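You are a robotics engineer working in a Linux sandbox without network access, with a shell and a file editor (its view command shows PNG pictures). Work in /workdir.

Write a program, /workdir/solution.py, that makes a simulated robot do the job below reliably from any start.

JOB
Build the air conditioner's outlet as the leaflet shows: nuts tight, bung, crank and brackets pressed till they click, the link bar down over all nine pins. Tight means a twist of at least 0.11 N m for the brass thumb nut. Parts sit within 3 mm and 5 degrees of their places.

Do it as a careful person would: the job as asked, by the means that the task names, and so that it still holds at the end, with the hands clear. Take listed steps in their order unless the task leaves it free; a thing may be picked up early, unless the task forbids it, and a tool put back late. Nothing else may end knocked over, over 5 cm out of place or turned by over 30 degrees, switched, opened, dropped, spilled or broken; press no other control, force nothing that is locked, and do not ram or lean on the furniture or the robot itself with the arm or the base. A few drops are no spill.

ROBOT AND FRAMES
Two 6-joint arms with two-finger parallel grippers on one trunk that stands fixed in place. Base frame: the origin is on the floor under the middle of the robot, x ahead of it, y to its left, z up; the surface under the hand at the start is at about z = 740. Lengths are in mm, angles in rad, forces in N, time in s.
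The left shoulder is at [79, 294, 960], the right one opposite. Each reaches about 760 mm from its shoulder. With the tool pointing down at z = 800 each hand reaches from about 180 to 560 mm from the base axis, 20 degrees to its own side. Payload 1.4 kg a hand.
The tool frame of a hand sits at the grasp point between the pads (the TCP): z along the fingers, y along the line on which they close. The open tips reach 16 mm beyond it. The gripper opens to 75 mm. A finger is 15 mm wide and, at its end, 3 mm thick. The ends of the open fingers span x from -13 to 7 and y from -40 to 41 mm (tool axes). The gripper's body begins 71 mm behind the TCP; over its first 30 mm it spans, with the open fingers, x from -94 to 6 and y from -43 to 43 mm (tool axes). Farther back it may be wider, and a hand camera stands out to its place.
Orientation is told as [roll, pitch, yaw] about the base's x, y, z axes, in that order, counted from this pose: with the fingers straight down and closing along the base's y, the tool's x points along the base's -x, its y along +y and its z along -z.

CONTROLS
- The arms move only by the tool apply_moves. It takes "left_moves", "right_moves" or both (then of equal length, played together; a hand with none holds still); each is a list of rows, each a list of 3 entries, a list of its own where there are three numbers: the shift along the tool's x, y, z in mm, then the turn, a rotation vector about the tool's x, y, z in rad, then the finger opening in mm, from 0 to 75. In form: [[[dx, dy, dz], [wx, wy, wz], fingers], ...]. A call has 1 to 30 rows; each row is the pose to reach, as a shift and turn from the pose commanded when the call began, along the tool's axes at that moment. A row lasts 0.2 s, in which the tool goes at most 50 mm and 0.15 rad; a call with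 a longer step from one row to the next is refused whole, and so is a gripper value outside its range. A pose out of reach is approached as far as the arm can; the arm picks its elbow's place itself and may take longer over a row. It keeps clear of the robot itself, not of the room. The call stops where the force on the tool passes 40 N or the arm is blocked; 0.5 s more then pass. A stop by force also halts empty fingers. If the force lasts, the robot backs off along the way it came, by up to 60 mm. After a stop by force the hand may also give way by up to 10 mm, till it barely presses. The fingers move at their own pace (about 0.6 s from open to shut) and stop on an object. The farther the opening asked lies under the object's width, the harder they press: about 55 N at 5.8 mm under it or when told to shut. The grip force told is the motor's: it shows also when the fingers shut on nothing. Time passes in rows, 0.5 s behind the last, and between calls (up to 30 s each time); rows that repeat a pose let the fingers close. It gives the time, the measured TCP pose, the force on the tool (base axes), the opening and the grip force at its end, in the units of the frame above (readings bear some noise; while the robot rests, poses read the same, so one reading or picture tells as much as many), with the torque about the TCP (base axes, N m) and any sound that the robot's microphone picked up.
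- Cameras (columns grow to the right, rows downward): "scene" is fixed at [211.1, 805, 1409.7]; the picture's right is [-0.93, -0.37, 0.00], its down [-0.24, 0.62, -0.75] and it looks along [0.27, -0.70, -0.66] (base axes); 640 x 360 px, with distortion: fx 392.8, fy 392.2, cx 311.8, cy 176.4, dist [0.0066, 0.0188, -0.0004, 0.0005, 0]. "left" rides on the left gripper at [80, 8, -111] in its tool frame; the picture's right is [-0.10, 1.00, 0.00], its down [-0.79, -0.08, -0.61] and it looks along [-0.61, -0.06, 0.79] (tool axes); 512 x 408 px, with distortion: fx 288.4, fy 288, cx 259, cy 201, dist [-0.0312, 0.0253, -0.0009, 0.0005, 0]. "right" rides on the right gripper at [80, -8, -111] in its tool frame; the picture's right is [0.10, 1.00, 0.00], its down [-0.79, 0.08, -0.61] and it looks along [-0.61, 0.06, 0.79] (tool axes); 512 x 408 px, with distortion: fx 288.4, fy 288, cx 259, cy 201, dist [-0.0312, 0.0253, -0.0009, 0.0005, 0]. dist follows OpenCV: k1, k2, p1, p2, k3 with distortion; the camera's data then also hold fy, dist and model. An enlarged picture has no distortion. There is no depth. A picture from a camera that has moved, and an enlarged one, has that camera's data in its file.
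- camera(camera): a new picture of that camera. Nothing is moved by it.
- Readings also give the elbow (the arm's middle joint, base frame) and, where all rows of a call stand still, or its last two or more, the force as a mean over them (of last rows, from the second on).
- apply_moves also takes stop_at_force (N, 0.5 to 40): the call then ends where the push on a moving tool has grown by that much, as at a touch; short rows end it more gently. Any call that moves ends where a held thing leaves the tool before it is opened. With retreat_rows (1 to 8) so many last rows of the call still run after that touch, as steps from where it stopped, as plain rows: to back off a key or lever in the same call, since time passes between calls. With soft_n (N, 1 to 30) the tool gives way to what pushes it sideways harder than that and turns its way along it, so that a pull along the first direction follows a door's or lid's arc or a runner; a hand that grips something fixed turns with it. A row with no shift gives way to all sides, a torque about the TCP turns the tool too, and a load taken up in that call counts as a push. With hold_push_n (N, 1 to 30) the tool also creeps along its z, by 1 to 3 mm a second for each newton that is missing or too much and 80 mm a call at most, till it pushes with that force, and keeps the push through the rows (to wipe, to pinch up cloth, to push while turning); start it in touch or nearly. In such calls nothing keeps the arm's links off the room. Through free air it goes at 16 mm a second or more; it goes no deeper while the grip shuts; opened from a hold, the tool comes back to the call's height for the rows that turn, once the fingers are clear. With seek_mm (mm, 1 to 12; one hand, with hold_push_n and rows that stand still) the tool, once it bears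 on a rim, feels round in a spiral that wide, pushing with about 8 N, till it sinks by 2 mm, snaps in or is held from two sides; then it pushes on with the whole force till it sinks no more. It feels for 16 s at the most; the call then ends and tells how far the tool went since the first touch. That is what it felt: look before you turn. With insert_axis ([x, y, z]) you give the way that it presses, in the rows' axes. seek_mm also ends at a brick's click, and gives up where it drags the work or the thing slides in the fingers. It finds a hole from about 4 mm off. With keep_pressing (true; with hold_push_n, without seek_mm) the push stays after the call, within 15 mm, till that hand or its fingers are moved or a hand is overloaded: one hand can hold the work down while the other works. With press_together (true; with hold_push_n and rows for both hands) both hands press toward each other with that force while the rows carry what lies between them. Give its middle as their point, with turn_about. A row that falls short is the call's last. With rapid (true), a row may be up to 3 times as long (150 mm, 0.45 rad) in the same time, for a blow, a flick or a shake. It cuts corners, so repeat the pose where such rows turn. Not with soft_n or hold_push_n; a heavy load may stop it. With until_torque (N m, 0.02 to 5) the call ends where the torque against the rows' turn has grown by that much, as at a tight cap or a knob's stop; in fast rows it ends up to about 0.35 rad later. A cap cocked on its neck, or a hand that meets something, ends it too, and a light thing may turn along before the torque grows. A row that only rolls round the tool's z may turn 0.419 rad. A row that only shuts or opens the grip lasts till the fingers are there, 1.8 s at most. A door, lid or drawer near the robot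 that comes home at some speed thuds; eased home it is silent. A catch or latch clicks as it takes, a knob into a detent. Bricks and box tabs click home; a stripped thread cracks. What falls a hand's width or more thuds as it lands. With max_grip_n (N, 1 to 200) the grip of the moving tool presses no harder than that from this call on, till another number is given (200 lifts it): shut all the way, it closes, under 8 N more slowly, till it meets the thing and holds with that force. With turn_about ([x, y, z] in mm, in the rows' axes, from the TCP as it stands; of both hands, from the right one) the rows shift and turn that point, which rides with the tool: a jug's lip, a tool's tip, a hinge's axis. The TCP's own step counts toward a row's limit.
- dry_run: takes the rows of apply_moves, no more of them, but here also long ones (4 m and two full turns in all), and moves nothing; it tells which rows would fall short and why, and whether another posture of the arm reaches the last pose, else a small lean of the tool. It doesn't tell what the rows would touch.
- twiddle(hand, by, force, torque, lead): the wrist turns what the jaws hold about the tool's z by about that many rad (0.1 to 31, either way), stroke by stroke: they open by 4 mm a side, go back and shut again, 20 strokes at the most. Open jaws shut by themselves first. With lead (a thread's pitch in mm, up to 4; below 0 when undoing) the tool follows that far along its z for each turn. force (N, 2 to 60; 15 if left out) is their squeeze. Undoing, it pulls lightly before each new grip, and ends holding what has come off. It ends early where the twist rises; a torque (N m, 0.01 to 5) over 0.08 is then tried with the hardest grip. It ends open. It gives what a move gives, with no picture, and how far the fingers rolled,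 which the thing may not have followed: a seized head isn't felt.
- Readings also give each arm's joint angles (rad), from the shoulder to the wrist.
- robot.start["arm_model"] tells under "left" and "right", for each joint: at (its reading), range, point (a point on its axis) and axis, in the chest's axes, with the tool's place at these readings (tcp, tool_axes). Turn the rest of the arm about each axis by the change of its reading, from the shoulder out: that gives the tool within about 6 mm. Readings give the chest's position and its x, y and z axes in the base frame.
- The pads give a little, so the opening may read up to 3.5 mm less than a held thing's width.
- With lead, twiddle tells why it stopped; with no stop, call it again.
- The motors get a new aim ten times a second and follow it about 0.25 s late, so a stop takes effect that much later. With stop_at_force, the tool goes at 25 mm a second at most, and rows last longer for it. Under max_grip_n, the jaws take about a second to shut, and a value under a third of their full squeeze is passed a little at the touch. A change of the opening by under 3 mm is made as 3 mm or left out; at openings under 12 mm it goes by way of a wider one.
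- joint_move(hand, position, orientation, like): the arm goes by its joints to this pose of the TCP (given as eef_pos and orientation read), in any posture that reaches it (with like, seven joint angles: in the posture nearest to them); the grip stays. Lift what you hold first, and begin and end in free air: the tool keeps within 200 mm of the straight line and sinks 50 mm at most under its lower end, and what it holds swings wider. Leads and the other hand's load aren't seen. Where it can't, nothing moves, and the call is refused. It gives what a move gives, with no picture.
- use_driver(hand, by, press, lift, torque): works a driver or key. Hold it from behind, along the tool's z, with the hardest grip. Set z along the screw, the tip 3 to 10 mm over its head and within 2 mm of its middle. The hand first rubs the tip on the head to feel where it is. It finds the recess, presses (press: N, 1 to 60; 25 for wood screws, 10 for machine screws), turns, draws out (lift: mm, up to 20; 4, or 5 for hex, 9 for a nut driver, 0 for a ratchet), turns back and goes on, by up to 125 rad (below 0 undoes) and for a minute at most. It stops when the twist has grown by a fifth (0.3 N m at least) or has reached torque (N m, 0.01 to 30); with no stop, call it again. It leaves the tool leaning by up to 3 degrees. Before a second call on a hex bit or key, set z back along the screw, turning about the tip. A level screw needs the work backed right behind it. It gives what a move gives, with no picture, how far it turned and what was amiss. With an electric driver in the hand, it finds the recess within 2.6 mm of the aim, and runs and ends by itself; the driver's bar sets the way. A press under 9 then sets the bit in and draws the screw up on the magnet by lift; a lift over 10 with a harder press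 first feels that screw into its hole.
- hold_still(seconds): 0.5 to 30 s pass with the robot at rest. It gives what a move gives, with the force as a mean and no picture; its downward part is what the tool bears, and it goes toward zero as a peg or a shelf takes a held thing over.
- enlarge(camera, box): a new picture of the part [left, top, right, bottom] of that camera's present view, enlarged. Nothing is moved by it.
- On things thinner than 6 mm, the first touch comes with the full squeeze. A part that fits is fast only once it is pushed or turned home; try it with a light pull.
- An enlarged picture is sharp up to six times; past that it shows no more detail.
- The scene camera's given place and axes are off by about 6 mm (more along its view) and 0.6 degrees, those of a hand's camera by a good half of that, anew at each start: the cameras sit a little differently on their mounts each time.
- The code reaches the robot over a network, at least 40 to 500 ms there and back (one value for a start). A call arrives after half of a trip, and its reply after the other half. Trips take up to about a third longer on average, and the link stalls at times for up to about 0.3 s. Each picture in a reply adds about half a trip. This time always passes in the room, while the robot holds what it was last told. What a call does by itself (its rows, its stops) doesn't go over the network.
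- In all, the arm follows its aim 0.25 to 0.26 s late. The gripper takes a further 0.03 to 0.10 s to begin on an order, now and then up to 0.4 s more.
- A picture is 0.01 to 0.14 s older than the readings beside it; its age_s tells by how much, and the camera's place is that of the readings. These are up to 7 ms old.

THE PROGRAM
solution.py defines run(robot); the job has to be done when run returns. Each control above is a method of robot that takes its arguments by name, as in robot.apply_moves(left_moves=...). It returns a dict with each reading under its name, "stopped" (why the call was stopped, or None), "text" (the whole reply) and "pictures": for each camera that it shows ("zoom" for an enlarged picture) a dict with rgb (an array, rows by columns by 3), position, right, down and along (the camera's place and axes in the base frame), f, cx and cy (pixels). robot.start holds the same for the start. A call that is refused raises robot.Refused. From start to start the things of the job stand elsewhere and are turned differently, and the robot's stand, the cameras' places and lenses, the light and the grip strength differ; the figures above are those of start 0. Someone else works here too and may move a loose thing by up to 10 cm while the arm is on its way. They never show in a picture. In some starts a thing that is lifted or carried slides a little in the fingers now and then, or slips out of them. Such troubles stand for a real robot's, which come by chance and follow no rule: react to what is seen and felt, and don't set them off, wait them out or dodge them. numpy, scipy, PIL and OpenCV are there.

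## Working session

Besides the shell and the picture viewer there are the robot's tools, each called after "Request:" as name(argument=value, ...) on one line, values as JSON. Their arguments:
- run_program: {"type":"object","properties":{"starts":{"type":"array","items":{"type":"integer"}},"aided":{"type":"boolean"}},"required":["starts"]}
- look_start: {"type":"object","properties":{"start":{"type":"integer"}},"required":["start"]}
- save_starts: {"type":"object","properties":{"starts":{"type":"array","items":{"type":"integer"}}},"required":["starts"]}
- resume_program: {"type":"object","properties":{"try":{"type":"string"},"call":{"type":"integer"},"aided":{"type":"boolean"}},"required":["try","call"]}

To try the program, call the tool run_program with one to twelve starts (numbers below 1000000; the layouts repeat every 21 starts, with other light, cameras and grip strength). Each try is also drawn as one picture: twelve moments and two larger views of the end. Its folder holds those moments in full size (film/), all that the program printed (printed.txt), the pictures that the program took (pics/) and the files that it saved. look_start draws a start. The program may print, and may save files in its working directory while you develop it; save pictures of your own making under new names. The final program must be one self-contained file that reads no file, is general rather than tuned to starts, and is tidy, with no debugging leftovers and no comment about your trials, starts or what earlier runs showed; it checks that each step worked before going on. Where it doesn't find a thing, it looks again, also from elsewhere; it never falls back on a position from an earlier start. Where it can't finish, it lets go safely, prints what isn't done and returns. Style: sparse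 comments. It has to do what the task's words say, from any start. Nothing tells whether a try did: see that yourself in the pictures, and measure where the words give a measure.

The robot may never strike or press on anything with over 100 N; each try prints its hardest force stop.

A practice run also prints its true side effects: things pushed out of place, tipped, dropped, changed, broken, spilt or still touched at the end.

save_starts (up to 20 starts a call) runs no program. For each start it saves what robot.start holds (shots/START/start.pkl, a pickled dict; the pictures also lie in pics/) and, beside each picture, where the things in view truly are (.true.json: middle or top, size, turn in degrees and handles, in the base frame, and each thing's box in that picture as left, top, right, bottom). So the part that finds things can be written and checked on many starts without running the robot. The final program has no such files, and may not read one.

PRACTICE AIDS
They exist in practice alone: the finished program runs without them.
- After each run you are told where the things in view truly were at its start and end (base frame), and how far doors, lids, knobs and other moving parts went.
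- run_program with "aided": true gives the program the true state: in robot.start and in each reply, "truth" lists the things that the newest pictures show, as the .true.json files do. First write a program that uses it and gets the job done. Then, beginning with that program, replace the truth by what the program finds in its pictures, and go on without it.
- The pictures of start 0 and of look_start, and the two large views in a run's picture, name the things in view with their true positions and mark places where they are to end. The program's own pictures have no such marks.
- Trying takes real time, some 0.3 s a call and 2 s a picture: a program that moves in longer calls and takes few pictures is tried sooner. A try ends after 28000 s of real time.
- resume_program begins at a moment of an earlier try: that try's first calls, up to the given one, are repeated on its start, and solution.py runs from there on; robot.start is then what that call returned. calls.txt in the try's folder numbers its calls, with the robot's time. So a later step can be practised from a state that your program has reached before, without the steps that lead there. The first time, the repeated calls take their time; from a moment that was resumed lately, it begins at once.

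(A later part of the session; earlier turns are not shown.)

```bash
cd /workdir && ls && wc -l src/*.py && cat src/scene.py
```

```text
build.sh
cal.py
cal1.pkl
cal2.py
cal3.py
cal4.py
cover.py
dev.py
finger.pkl
lastpics.py
lg.sh
m_base.py
m_base2.py
m_finger.py
m_finger2.py
m_more.py
m_more2.py
m_more3.py
m_parts.py
mk.sh
mock.py
mont.py
obs.pkl
off.py
pics
refit.py
runs
shots
solution.py
src
src_021
src_022
src_023
src_024
src_024b
src_025
src_026
src_027
src_028
src_032
src_035
src_036
src_before_025
start0
t_a4.py
t_bar.py
t_belief.py
t_bench.py
t_col.py
t_col2.py
t_dark.py
t_e.py
t_env.py
t_far.py
t_fing.py
t_id.py
t_lie.py
t_margin.py
t_mine.py
t_plan.py
t_prior.py
t_prior2.py
t_prior3.py
t_rest.py
t_scene.py
t_show.py
t_st.py
t_st2.py
t_st3.py
t_st4.py
t_sv.py
t_v.py
t_w.py
t_why.py
t_wr.py
truth.py
v
   168 src/arm.py
   227 src/belief.py
    96 src/dbg.py
    59 src/e1.py
    33 src/e2.py
   758 src/job.py
   177 src/kin.py
   192 src/parts.py
   605 src/plan.py
   477 src/scene.py
   340 src/see.py
    29 src/x0.py
    24 src/x1.py
    18 src/x10.py
    53 src/x11.py
    16 src/x12.py
    17 src/x2.py
    37 src/x3.py
    17 src/x4.py
    24 src/x5.py
    15 src/x6.py
    24 src/x7.py
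    22 src/x8.py
    41 src/x9.py
    46 src/xl.py
    73 src/xs.py
  3588 total


# ---------------------------------------------------------------- finding things

GRID_X, GRID_Y, CELL = np.arange(60, 1000, 4.0), np.arange(-720, 800, 4.0), 4.0
Blob = collections.namedtuple('Blob', 'p mm patch middle known')


def colours(view, white):
    hue, sat, val = cv2.split(cv2.cvtColor((view.img / white).astype(np.float32), cv2.COLOR_RGB2HSV))
    hue = (hue + 30) % 360 - 30
    out = np.zeros(hue.shape, np.uint8)
    out[(sat < 0.1) | (sat < 0.25) & (hue > 15) & (hue < 105)] = PALE
    out[(hue >= 105) & (hue < 180) & (sat >= 0.1) & (sat < 0.4)] = MAT
    out[val < 0.3] = DARK
    # Mat and wood keep their tint in the shade.
    red, green, blue = cv2.split(cv2.GaussianBlur((view.img / white).astype(np.float32), (0, 0), 1.0))
    out[(val < 0.3) & (green - (red + blue) / 2 > 0.112 * (green + 0.02))] = MAT
    out[(hue > 17) & (hue < 40) & (sat > 0.3) & (val > 0.2) | (val < 0.3) & (red - blue > 0.35 * (red + 0.02))] = WOOD
    for colour, lo, hi, least in ((BRASS, 34, 62, 0.6), (ORANGE, 15, 28, 0.65), (ORANGE, 15, 26, 0.55), (RED, -15, 15, 0.5),
                                  (BLUE, 200, 230, 0.45)):
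        out[(hue >= lo) & (hue < hi) & (sat > least) & (val > 0.06)] = colour
    # Brass that mirrors wood is as red as wood in the shade.
    _, patch = cv2.connectedComponents(((out == BRASS) | (hue >= 27) & (hue < 34) & (sat > 0.75) & (val > 0.06)).astype(np.uint8))
    share = np.bincount(patch.ravel(), (out == BRASS).ravel()) / np.maximum(np.bincount(patch.ravel()), 1)
    out[share[patch] > 0.2] = BRASS
    return out


def plan_view(views, masks, z):
    """For each cell of the plane at height z, the share of the pictures whose mask covers it."""
    pts = np.stack(np.meshgrid(GRID_X, GRID_Y, [z], indexing='ij'), -1)[:, :, 0]
    share, weight = np.zeros((2,) + pts.shape[:2], np.float32)
    for view, mask in zip(views, masks):
        local = apply(inv(view.T), pts)
        uv = view.pixels(local)
        w = view.free(uv) * (local[..., 2] > 30) * (100 / np.linalg.norm(local, axis=2)) ** 3
        share += w * sample(mask.astype(np.float32), uv)
        weight += w
    return share / (weight + 1e-5)


def oblongs(share, length, width):
    """Places and headings at which an oblong of that size stands out, the plainest first."""
    n = int(math.hypot(length, width) / 2 / CELL) + 7
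    x, y = np.meshgrid(*[np.arange(-n, n + 1) * CELL] * 2, indexing='ij')
    yaws = np.arange(0, math.pi, min(5 * DEG, width / length))
    worth = []
    for a in yaws:
        out = np.maximum(np.abs(x * math.cos(a) + y * math.sin(a)) - length / 2,
                         np.abs(y * math.cos(a) - x * math.sin(a)) - width / 2)
        inside, ring = out < 0, (out > 4) & (out < 22)
        worth.append(cv2.filter2D(share, -1, inside / inside.sum() - ring / ring.sum(), borderType=cv2.BORDER_CONSTANT))
    which, worth = np.argmax(worth, 0), np.max(worth, 0)
    peaks = np.argwhere((worth == cv2.dilate(worth, disc(12))) & (worth > 0.25))
    peaks = sorted(map(tuple, peaks), key=lambda p: -worth[p])
    return [shift(GRID_X[i], GRID_Y[j]) @ rot_z(yaws[which[i, j]]) for i, j in peaks]


def level_pivot(kind, T):
    return pose(kind.middle, T[:3, :3].T)


class Scene:
    """What lies where, as far as the pictures have shown it."""

    def __init__(self, belief):
        self.belief, self.things, self.white, self.base = belief, [], {}, None
        self.bare, self.strange = np.zeros((2, len(GRID_X), len(GRID_Y)), bool)
        self.outline = oblong(GRID_X[0], GRID_X[-1], GRID_Y[0], GRID_Y[-1])
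        self.mistaken = []

    def all(self, kind):
        return [t for t in self.things if t.kind is kind]

    def loose(self, kind):
        return [t for t in self.all(kind) if t.seat is None and not t.held]

    def missing(self, kind):
        return len(self.all(kind)) < kind.count

    def wanted(self, kind):
        """Dark patches may pass for vanes, so a few more than there are can be taken in."""
        return len(self.all(kind)) < kind.count + 3 * (kind is VANE and bool(self.loose(kind)))

    def forget(self, thing):
        self.belief.forget(thing)
        if thing in self.things:
            self.things.remove(thing)

    def standing(self, but=None):
        for thing in self.things:
            if thing.seat is not None and thing is not but:
                thing.T = self.base.T @ thing.seat
        return [t for t in self.things if not t.held and t is not but]

    def paint(self, view):
        if view.colours is None:
            white = self.white.get(view.hand)
            white = np.percentile(view.img[~view.blocked], 93, axis=0) if white is None else white
            view.colours = colours(view, white)
            if not view.load and not any(self.missing(k) for k in KINDS if k.colour == PALE):
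                # A vane that mirrors the light is as grey as a pale thing in the shade.
                grey = (view.colours == PALE) & ((view.img / white).max(2) < 0.43) & self.telling(view, PALE)
                for other in [t for t in self.standing() if t.kind.colour == PALE]:
                    grey &= ~silhouette(other.kind.shape.solids, view, other.T, view.f[0] / 25)
                view.colours[grey] = DARK
        return view.colours

    def screens(self, view, thing, T):
        """The other things that may hide some of this one."""
        found = [(BEAM, np.eye(4))] * bool(min(view.T[0, 3], T[0, 3]) < 200)
        tool = view.T @ inv(self.belief.mount(view.hand))
        ray = apply(T, thing.kind.middle) - view.T[:3, 3]
        for other in self.standing(thing) + [t for t in [view.load] if t and t.held and t is not thing]:
            To = tool @ other.T if other.held else other.T
            d = apply(To, other.kind.middle) - view.T[:3, 3]
            beside = np.linalg.norm(d - ray * np.clip(d @ ray / (ray @ ray), 0, 1))
            if beside < other.kind.radius + thing.kind.radius and other.kind is not LEAFLET:
                found.append((other.kind.shape, To))
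        return found

    def weigh(self, view, thing):
        view.T = self.belief.camera(view)
        self.paint(view)
        found = self.belief.match(view, thing, () if thing.held else self.screens(view, thing, thing.T))
        found.shown = found.amount > 8
        found.worth = found.score if found.shown and found.surprise < 60 else -1.0
        return found

    def see(self, view, thing, least=0.55, slip=None):
        """Refines the thing's pose on this picture, if it shows there about as expected or has slipped that far."""
        found = self.weigh(view, thing)
        wary = thing.held and thing.kind in SMALL
        doubtful, better = (0.7, 0.1) if wary else (0.9, 0.05) if thing.held else (0.85, 0.1)
        if slip and found.worth < doubtful:
            origin = np.zeros(3) if thing.held else None
            with self.belief.trial():
                self.belief.loosen(thing, slip, origin)
                wider = self.weigh(view, thing)
            # The farther a small part is to have moved in the fingers, the more of its edges must speak for that.
            gain = 1.12 + 0.03 * wider.surprise + 0.01 * np.linalg.norm(wider.update[2][3:]) / DEG if wary else thing.held
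            if wider.worth > max(found.worth + better, least, 0.6) and wider.worth * wider.amount > gain * found.worth * found.amount:
                self.belief.loosen(thing, slip, origin)
                found = wider
        found.good = found.worth >= least
        if found.good:
            self.belief.accept(view, found)
        return found

    def sort_out(self, view, thing):
        """A long part looks alike all along, so only a picture of its end tells how it lies; says whether it lay as thought."""
        kind, spread = thing.kind, (5, 2, 1, 0.5, 0.3, 0.5)

        def worth(T):
            with self.belief.trial():
                self.belief.put(thing, T, spread, T)
                found = self.weigh(view, thing)
                shown, blue = (mask & ~view.blocked for mask in (silhouette(kind.shape.solids, view, found.T), view.colours == BLUE))
            return found.worth + ((shown & blue).sum() / max((shown | blue).sum(), 1) if kind is BAR else 0.3)

        poses = [thing.T @ shift(x) @ rot_z(yaw * DEG) for yaw in (0, 180)[:kind.turn // 180] for x in sorted(range(-120, 121, 10), key=abs)]
        worths = np.array([worth(T) for T in poses])
        self.worths = worths
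        as_thought = worths.max() < max(worths[0] + 0.04, 1.0)
        if not as_thought:
            self.belief.put(thing, poses[np.argmax(worths > worths.max() - 0.02)], spread, thing.T)
        return as_thought

    def find_large(self, kind, views, least=0.4, fallen=None):
        """Finds such a thing where it belongs, or where it has fallen onto something of that height."""
        thing = (self.all(kind) + [Thing(kind)])[0]
        masks = []
        for view in views:
            view.T = self.belief.camera(view)
            mask = (self.paint(view) == kind.colour) & self.telling(view, kind.colour)
            for other in self.standing(thing):
                if other.kind.colour == kind.colour and (other.kind is not LEAFLET or kind is not BASE):
                    mask &= ~silhouette(other.kind.shape.solids, view, other.T, 3)
            masks.append(mask)
        aloft = kind in (BAR, LOUVRE)
        rest = TABLE + (15 * aloft if fallen is None else fallen)
        length, width = (420, 130) if kind is LEAFLET else (kind.high - kind.low)[:2]
        share = plan_view(views, masks, rest + (0 if kind is LEAFLET else min(kind.high[2], 15) / 2))
        if kind is LEAFLET:
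            share = cv2.morphologyEx(share, cv2.MORPH_CLOSE, disc(4))
        places = oblongs(share, length, width)
        if kind in BOARDS and thing.T is not None:
            places = [T for T in places if np.linalg.norm((T - thing.T)[:2, 3]) < 140]
        laid = [t.T for t in self.all(BAR) + self.all(LOUVRE)]
        if kind is RACK and laid:
            between = shift(*np.mean(laid, 0)[:2, 3]) @ rot_z(heading(laid[0]))
            places = [T for T in places if gap(T, between)[0] < 110][:2] + [between]
        spread = (25, 25, 2, 2, 2, 4) if kind is LEAFLET else (14, 4, 5, 1.5, 1, 2) if aloft else (20, 20, 1.5, 0.5, 0.5, 4)
        spread, best = (spread if fallen is None else (14, 6, 7, 10, 4, 3)), None
        for place in places[:3] + [T @ shift(*aside) for T in places[:kind.colour == WOOD] for aside in circle(12, 4)]:
            for flip in range(360 // kind.turn % 2 + 1):
                T = raised(place, rest) @ rot_z(flip * math.pi) @ shift(y=-width / 2 * (kind is LEAFLET))
                if thing.T is not None and kind.turn == 360 and T[:3, 0] @ thing.T[:3, 0] < 0 and not aloft:
                    continue
                shown = sorted(views, key=lambda v: -silhouette(kind.shape.solids, v, T)[~v.blocked].sum())[:2]
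                candidate, agree, amount = Thing(kind), 0.0, 0.0
                with self.belief.trial():
                    self.belief.put(candidate, T, spread, T)
                    for view in shown:
                        found = self.belief.match(view, candidate, self.screens(view, thing, T))
                        agree, amount = agree + found.score * found.amount, amount + found.amount
                        if found.score > 0.5:
                            self.belief.accept(view, found)
                if agree / (amount + 10) > least:
                    least, best = agree / (amount + 10), candidate.T
            if least > 0.8:
                break
        if best is None:
            return None
        if aloft or kind is LEAFLET:
            self.belief.put(thing, best, (6, 4, 4, 1.5, 1, 1.5), best)
        else:
            self.belief.put(thing, shift(*best[:2, 3], TABLE) @ rot_z(heading(best)), (10, 10, 0.2, 0.05, 0.05, 2))
        if thing not in self.things:
            self.things.append(thing)
        thing.worth = least
        return thing

    def beneath(self, p):
        """The things that parts can rest on, each with how far p lies within its outline."""
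        boards = [t for t in self.things if t.kind in BOARDS]
        return [(t, (t.kind.high - np.abs(apply(inv(t.T), p)))[:2].min()) for t in boards]

    def floors(self, p):
        """The heights that a part near p may rest at, each with the height of the surface around it."""
        found, covered = [], False
        for thing, inside in self.beneath(p):
            x, y, _ = apply(inv(thing.T), p)
            top = TABLE + BOARDS[thing.kind]
            covered |= inside > 15
            if inside > -15:
                found.append((top, top))
                found += [(TABLE + z, top) for hx, hy, r, z in HOLLOWS.get(thing.kind, ())
                          if math.hypot(x - hx, y - hy) < r + 14]
        return found + [(TABLE, TABLE)] * (not covered)

    def borne(self, p, surface):
        """Whether a surface of that height lies open under p."""
        boards = self.beneath(p)
        if surface == TABLE:
            return all(inside < 0 for _, inside in boards)
        return any(inside > -4 for _, inside in boards)

    def inside(self, p):
        return cv2.pointPolygonTest(np.float32(self.outline), (float(p[0]), float(p[1])), True)

    def table(self):
        cells = np.zeros(self.bare.shape, np.uint8)
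        cv2.fillConvexPoly(cells, np.int32((self.outline - (GRID_X[0], GRID_Y[0])) / CELL)[:, ::-1], 1)
        return cv2.erode(cells, disc(1)) > 0

    def telling(self, view, colour):
        """The pixels at which a part of that colour would stand out."""
        mask = ~view.blocked
        if colour in (PALE, DARK):
            p = view.on_plane(np.stack(np.meshgrid(np.arange(view.w), np.arange(view.h)), -1), TABLE)
            if colour == PALE:
                mask &= sample(np.pad(self.table(), 1).astype(np.uint8), (p[..., 1::-1] - (GRID_Y[0], GRID_X[0])) / CELL + 1) > 0
            mask &= ~silhouette(BEAM.solids, view, np.eye(4), view.f[0] / 30)
        return mask

    def blobs(self, view, colour, but=None):
        """Patches of that colour, of a part's size, that no known thing accounts for."""
        paint, known = self.paint(view), self.telling(view, colour)
        for other in self.standing(but):
            if other.kind.colour == colour:
                known &= ~silhouette(other.kind.shape.solids, view, other.T, view.f[0] / (25 if other.kind is LEAFLET else 110))
        mask = ((paint == colour) & known).astype(np.uint8)
        if colour == PALE:
            mask = cv2.morphologyEx(mask, cv2.MORPH_OPEN, disc(1 + view.f[0] / 700))
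        found, masks = [], [(cv2.morphologyEx(mask, cv2.MORPH_CLOSE, disc(view.f[0] / 280)), 1.2)]
        for mask, thin in masks:
            n, index, stats, middles = cv2.connectedComponentsWithStats(mask)
            for i in np.flatnonzero(stats[1:, 4] > 20) + 1:
                p = view.on_plane(middles[i], TABLE + (35 if colour == DARK else 10))
                mm = apply(inv(view.T), p)[2] / view.f[0]
                area, length = stats[i, 4] * mm * mm, stats[i, 2:4].max() * mm
                if not 0 < mm * view.f[0] < 650 or self.inside(p) < -20 or not 70 < area < 6000:
                    continue
                if length > 85 and thin < 3:
                    # A part's patch may hang together with the line of some edge.
                    masks.append((cv2.morphologyEx(np.uint8(index == i), cv2.MORPH_OPEN, disc(max(thin / mm, 1))), thin + 1))
                if area < 3500 and length < 100 and shoulder_distance(nearest_hand(p), p) < 800:
                    away = cv2.distanceTransform((index != i).astype(np.uint8), cv2.DIST_L2, 3)
                    ground = [MAT] + [t.kind.colour for t, inside in self.beneath(p) if inside > -40 and t.kind.colour != colour]
                    around = (away > 3) & (away < 4 + 8 / mm) & known
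                    if around.any() and np.isin(paint[around], ground).mean() > (0.15 if colour == DARK else 0.3):
                        found.append(Blob(p, mm, index == i, middles[i], known))
        return found

    def identify(self, view, kind, blob, thing=None, leaning=False):
        """The pose of such a part that best explains the patch."""
        cut, uv = view.window(blob.middle, 1.5 * kind.radius / blob.mm, 56)
        target = sample(blob.patch.astype(np.float32), uv) > 0.5
        known = view.free(uv, 0) & (sample(blob.known.astype(np.float32), uv) > 0.5)
        well = silhouette([[apply(t.T, t.kind.shape.well)] for t in self.all(PARTS_BLOCK)], cut, np.eye(4))

        def centre(mask):
            return np.argwhere(mask).mean(0)[::-1] if mask.any() else vec(28, 28)

        def overlap(T, surface):
            mask = silhouette(kind.shape.solids, cut, T, floor=surface)
            if well.any():
                mask |= silhouette(kind.shape.solids, cut, T) & well
            mask &= known
            return (mask & target).sum() / max((mask | target).sum(), 1), centre(mask)

        def guess(rest, yaw, floor, surface):
            z = floor + apply(rest, kind.middle)[2]
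            T = shift(*view.on_plane(blob.middle, z)[:2], floor) @ rot_z(yaw * DEG) @ rest
            T = pose(cut.on_plane(aim, z) - cut.on_plane(overlap(T, surface)[1], z)) @ T
            bonus = 0.1 * min(blob.mm + 0.2, 1) * (rest[2, 2] > 0.99 and kind not in (CRANK, BRACKET))
            bonus -= 0.12 * (not leaning and not self.borne(apply(T, kind.middle), surface))
            return overlap(T, surface)[0] + bonus, bonus, T, (rest, yaw, floor, surface)

        aim = centre(target)
        guesses = [guess(rest, yaw, *floor) for rest in kind.rests + kind.leanings * leaning
                   for floor in self.floors(view.on_plane(blob.middle, TABLE + 8 + apply(rest, kind.middle)[2]))
                   for yaw in range(0, (kind.turn or 1) if abs(rest[2, 2]) > 0.99 else 360, 20)]
        guesses.sort(key=lambda g: -g[0])
        best, tried = None, []
        outside, inside = (cv2.distanceTransform(m.astype(np.uint8), cv2.DIST_L2, 3) for m in (~blob.patch, blob.patch | ~blob.known))
        away = np.where(blob.known, np.where(blob.patch, 0.5 - inside, outside - 0.5), np.nan).astype(np.float32)
        screens = self.screens(view, thing or Thing(kind), guesses[0][2])
        for share, bonus, T, (rest, yaw, floor, surface) in guesses:
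            if share < max(0.4, guesses[0][0] - 0.2) or len(tried) == 8:
                break
            if any(np.abs(T[:3, 1:] - other[:3, 1:]).max(0) @ (1, 1, 0.15) < 0.55 for other in tried):
                continue
            tried.append(T)
            spins = kind.turn or abs(T[2, 2]) < 0.9
            T = max((guess(rest, yaw + d * bool(spins), floor, surface) for d in (0, -7, 7)), key=lambda g: g[0])[2]
            spread = (6, 6, 7, 15, 15, 12) if leaning else (4, 4, 1.5, 1.5, 1.5, 12 if spins else 0.1)
            how = kind.shape, [view], T, spread, level_pivot(kind, T)
            near = fit(*how, np.maximum(kind.radius * vec(0.3, 0.2, 0.14, 0.1, 0.07) / blob.mm, 3), True,
                       screens=screens, away=away, floor=surface - 0.5).T
            near = max(T, near, key=lambda T: overlap(T, surface)[0])
            reaches = [r for r in (14, 9, 6, 4) if r < 2.5 / blob.mm] + [3, 2, 2]
            found = fit(*how, reaches, dark=kind.dark, screens=screens, start=near)
            found.worth = overlap(found.T, surface)[0] + 0.6 * found.score + bonus
            if kind is MOTOR:
                shaft = silhouette(kind.shape.solids[-1:], view, found.T, 1)
                found.worth += 0.15 if (view.colours[shaft] == BRASS).sum() > 0.06 * shaft.sum() else -0.15
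            found.rest, found.floor = rest, floor
            if best is None or found.worth > best.worth:
                best = found
        return best

    def taken(self, kind, T, but=None):
        """Whether a like part is known to be there."""
        p = apply(T, kind.middle)
        for other in [t for t in self.standing(but) if t.kind in SMALL and t.kind.colour == kind.colour]:
            sure = other.seat is not None or other in self.belief.things
            if np.linalg.norm((other.middle() - p)[:2 + sure]) < (0.4 if sure else 0.8) * kind.radius + 8 * (not sure):
                return True
        return False

    def find_small(self, views, leaning=False):
        """Adds the parts that are still missing."""
        for view in views:
            view.T = self.belief.camera(view)
        for colour in sorted({k.colour for k in SMALL if self.wanted(k)}):
            patches = [(view, blob) for view in views for blob in self.blobs(view, colour)]
            finds = []
            for view, blob in sorted(patches, key=lambda vb: vb[1].mm):
                if any(f.worth > 1.3 and (silhouette(k.shape.solids, view, f.T) & blob.patch).sum() > 0.3 * blob.patch.sum()
                       for k, f in finds):
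                    continue
                for kind in (k for k in SMALL if k.colour == colour and self.wanted(k)):
                    found = self.identify(view, kind, blob, leaning=leaning)
                    if found and found.score > 0.5 and self.inside(found.T[:3, 3]) > -8:
                        found.worth -= 0.002 * max(gap(found.T, self.base.T)[0] - 520, 0)
                        finds += [(kind, found)] * bool(found.worth > 0.9)
            for kind, found in sorted(finds, key=lambda kf: -kf[1].worth):
                thing = Thing(kind, found.T)
                mistaken = [p for k, p in self.mistaken if k is kind and np.linalg.norm(thing.middle() - p) < 0.8 * kind.radius + 8]
                apart = all(np.linalg.norm((thing.middle() - t.middle())[:2]) > 35 for t in self.all(kind))
                least = min(0.9 + 0.2 * len(mistaken), 1.3) if self.missing(kind) else 1.25 + 0.2 * len(mistaken) if apart else np.inf
                if self.wanted(kind) and not self.taken(kind, found.T) and found.worth > least:
                    thing.worth = found.worth
                    self.things.append(thing)

    def gone(self, view, thing):
        """Whether the picture shows the thing's place without it."""
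        mask = silhouette(thing.kind.shape.solids, view, thing.T)
        whole, (u, v) = mask.sum(), view.project(thing.middle())
        if not (0 < u < view.w and 0 < v < view.h and whole > 40 and gap(view.T, thing.T)[0] < 480):
            return False
        mask &= ~view.blocked
        for shape, T in self.screens(view, thing, thing.T):
            if T[2, 3] + shape.corners[:, 2].max() > TABLE + 26:
                mask &= ~silhouette(shape.solids[1:] if shape is BASE.shape else shape.solids, view, T)
        near = silhouette(thing.kind.shape.solids, view, thing.T, view.f[0] / 30 * (thing.kind in SMALL))
        return mask.sum() > 0.7 * whole and (near & (self.paint(view) == thing.kind.colour)).sum() < 0.2 * whole

    def review(self, view):
        """Brings the scene up to date with one wide picture."""
        for board in [t for t in self.things if t.kind in (BASE, VANE_BLOCK, PARTS_BLOCK)]:
            if (silhouette(board.kind.shape.solids[:1], view, board.T) & ~view.blocked).sum() > 6000:
                self.see(view, board, 0.7)
        for thing in [t for kind in SMALL for t in self.loose(kind) if self.gone(view, t)]:
            self.forget(thing)
        self.find_small([view])

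    def examine(self, view, thing):
        """Finds out anew, from a close picture, how a small part lies; its worth tells how plain that is."""
        kind = thing.kind
        blobs = [b for b in self.blobs(view, kind.colour, thing) if np.linalg.norm((b.p - thing.middle())[:2]) < kind.radius + 25]
        finds = []
        for leaning in (False, True):
            if all(f.worth < 1.35 for f in finds):
                for found in [f for f in (self.identify(view, kind, b, thing, leaning) for b in blobs) if f]:
                    found.worth -= 0.06 * leaning
                    finds += [found] * bool(found.worth > 0.95 and not self.taken(kind, found.T, thing))
        spin = 4 if kind.turn or abs(thing.T[2, 2]) < 0.9 else 0.1
        ways, least, worth = [(thing.T, (6, 6, 1.5, 2, 2, 1.5 * spin), 0.0)], 0.62 if kind is MOTOR else 0.72, 0.0
        if finds:
            found = max(finds, key=lambda f: f.worth - 0.01 * gap(f.T, thing.T)[0])
            turn = found.T @ inv(found.rest)
            flat = shift(*turn[:2, 3], found.floor) @ rot_z(heading(turn)) @ found.rest
            stands = found.rest[2, 2] > 0.99
            spin, least, worth = 0.1 if stands and not kind.turn else 4, 0.55, found.worth
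            ways = [(found.T, (4, 4, 5, 8, 8, spin), 0.0)]
            if any(found.rest is rest for rest in kind.rests):
                ways.append((flat, (4, 4, 0.4, 0.4, 0.4, spin) if stands else (4, 4, 0.7, 1.5, 1.5, spin), 0.07))
        if kind is MOTOR:
            ways += [(T @ rot_z(math.pi), *rest) for T, *rest in ways]
        scores = []
        for T, spread, bonus in ways:
            with self.belief.trial():
                self.belief.put(thing, T, spread)
                scores.append(self.see(view, thing, 0).score + bonus)
        T, spread, at_rest = ways[np.argmax(scores)]
        self.belief.put(thing, T, spread)
        thing.worth = worth if at_rest else min(worth, 1.0)
        return self.see(view, thing, least).good

    def study(self, views):
        """Makes what it can of a set of pictures."""
        for view in views:
            if self.base is None:
                self.base = self.find_large(BASE, [view], 0.75)
                if self.base:
                    self.see(view, self.base)
        if self.base is None:
            return
        plates = {v: silhouette(BASE.shape.solids[:1], v, self.base.T) for v in views}
        for view in sorted(views, key=lambda v: -plates[v].sum()):
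            view.T = self.belief.camera(view)
            plate = silhouette(BASE.shape.solids[:1], view, self.base.T) & ~view.blocked
            if plate.sum() > 2500 and self.see(view, self.base, 0.8).good and view.hand not in self.white:
                plate = silhouette(BASE.shape.solids[:1], view, self.base.T) & ~view.blocked
                self.white[view.hand] = np.percentile(view.img[plate], 70, axis=0)
            view.colours = None
        self.bare |= plan_view(views, [self.paint(v) == MAT for v in views], TABLE) > 0.6
        cells = np.argwhere(cv2.morphologyEx(self.bare.astype(np.uint8), cv2.MORPH_OPEN, disc(3)))
        if len(cells):
            self.outline = cv2.boxPoints(cv2.minAreaRect(np.float32(cells * CELL + (GRID_X[0], GRID_Y[0]))))
        for kind in (LOUVRE, BAR, RACK, VANE_BLOCK, PARTS_BLOCK, LEAFLET):
            if not self.all(kind) and self.find_large(kind, views):
                for view in views:
                    self.see(view, self.all(kind)[0], 0.7)
        covered = plan_view(views, [~np.isin(self.paint(v), (MAT, DARK, 0)) for v in views], TABLE + 8) > 0.8
        self.find_small(views)
        covered = covered.astype(np.uint8)
        for thing in self.standing():
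            cells = (apply(thing.T, thing.kind.shape.corners)[:, :2] - (GRID_X[0], GRID_Y[0])) / CELL
            hull = cv2.convexHull(np.int32(cells[:, ::-1]))
            cv2.fillConvexPoly(covered, hull, 0)
            cv2.polylines(covered, [hull], True, 0, 12)
        self.strange |= (cv2.morphologyEx(covered, cv2.MORPH_OPEN, disc(4)) > 0) & self.table()
```

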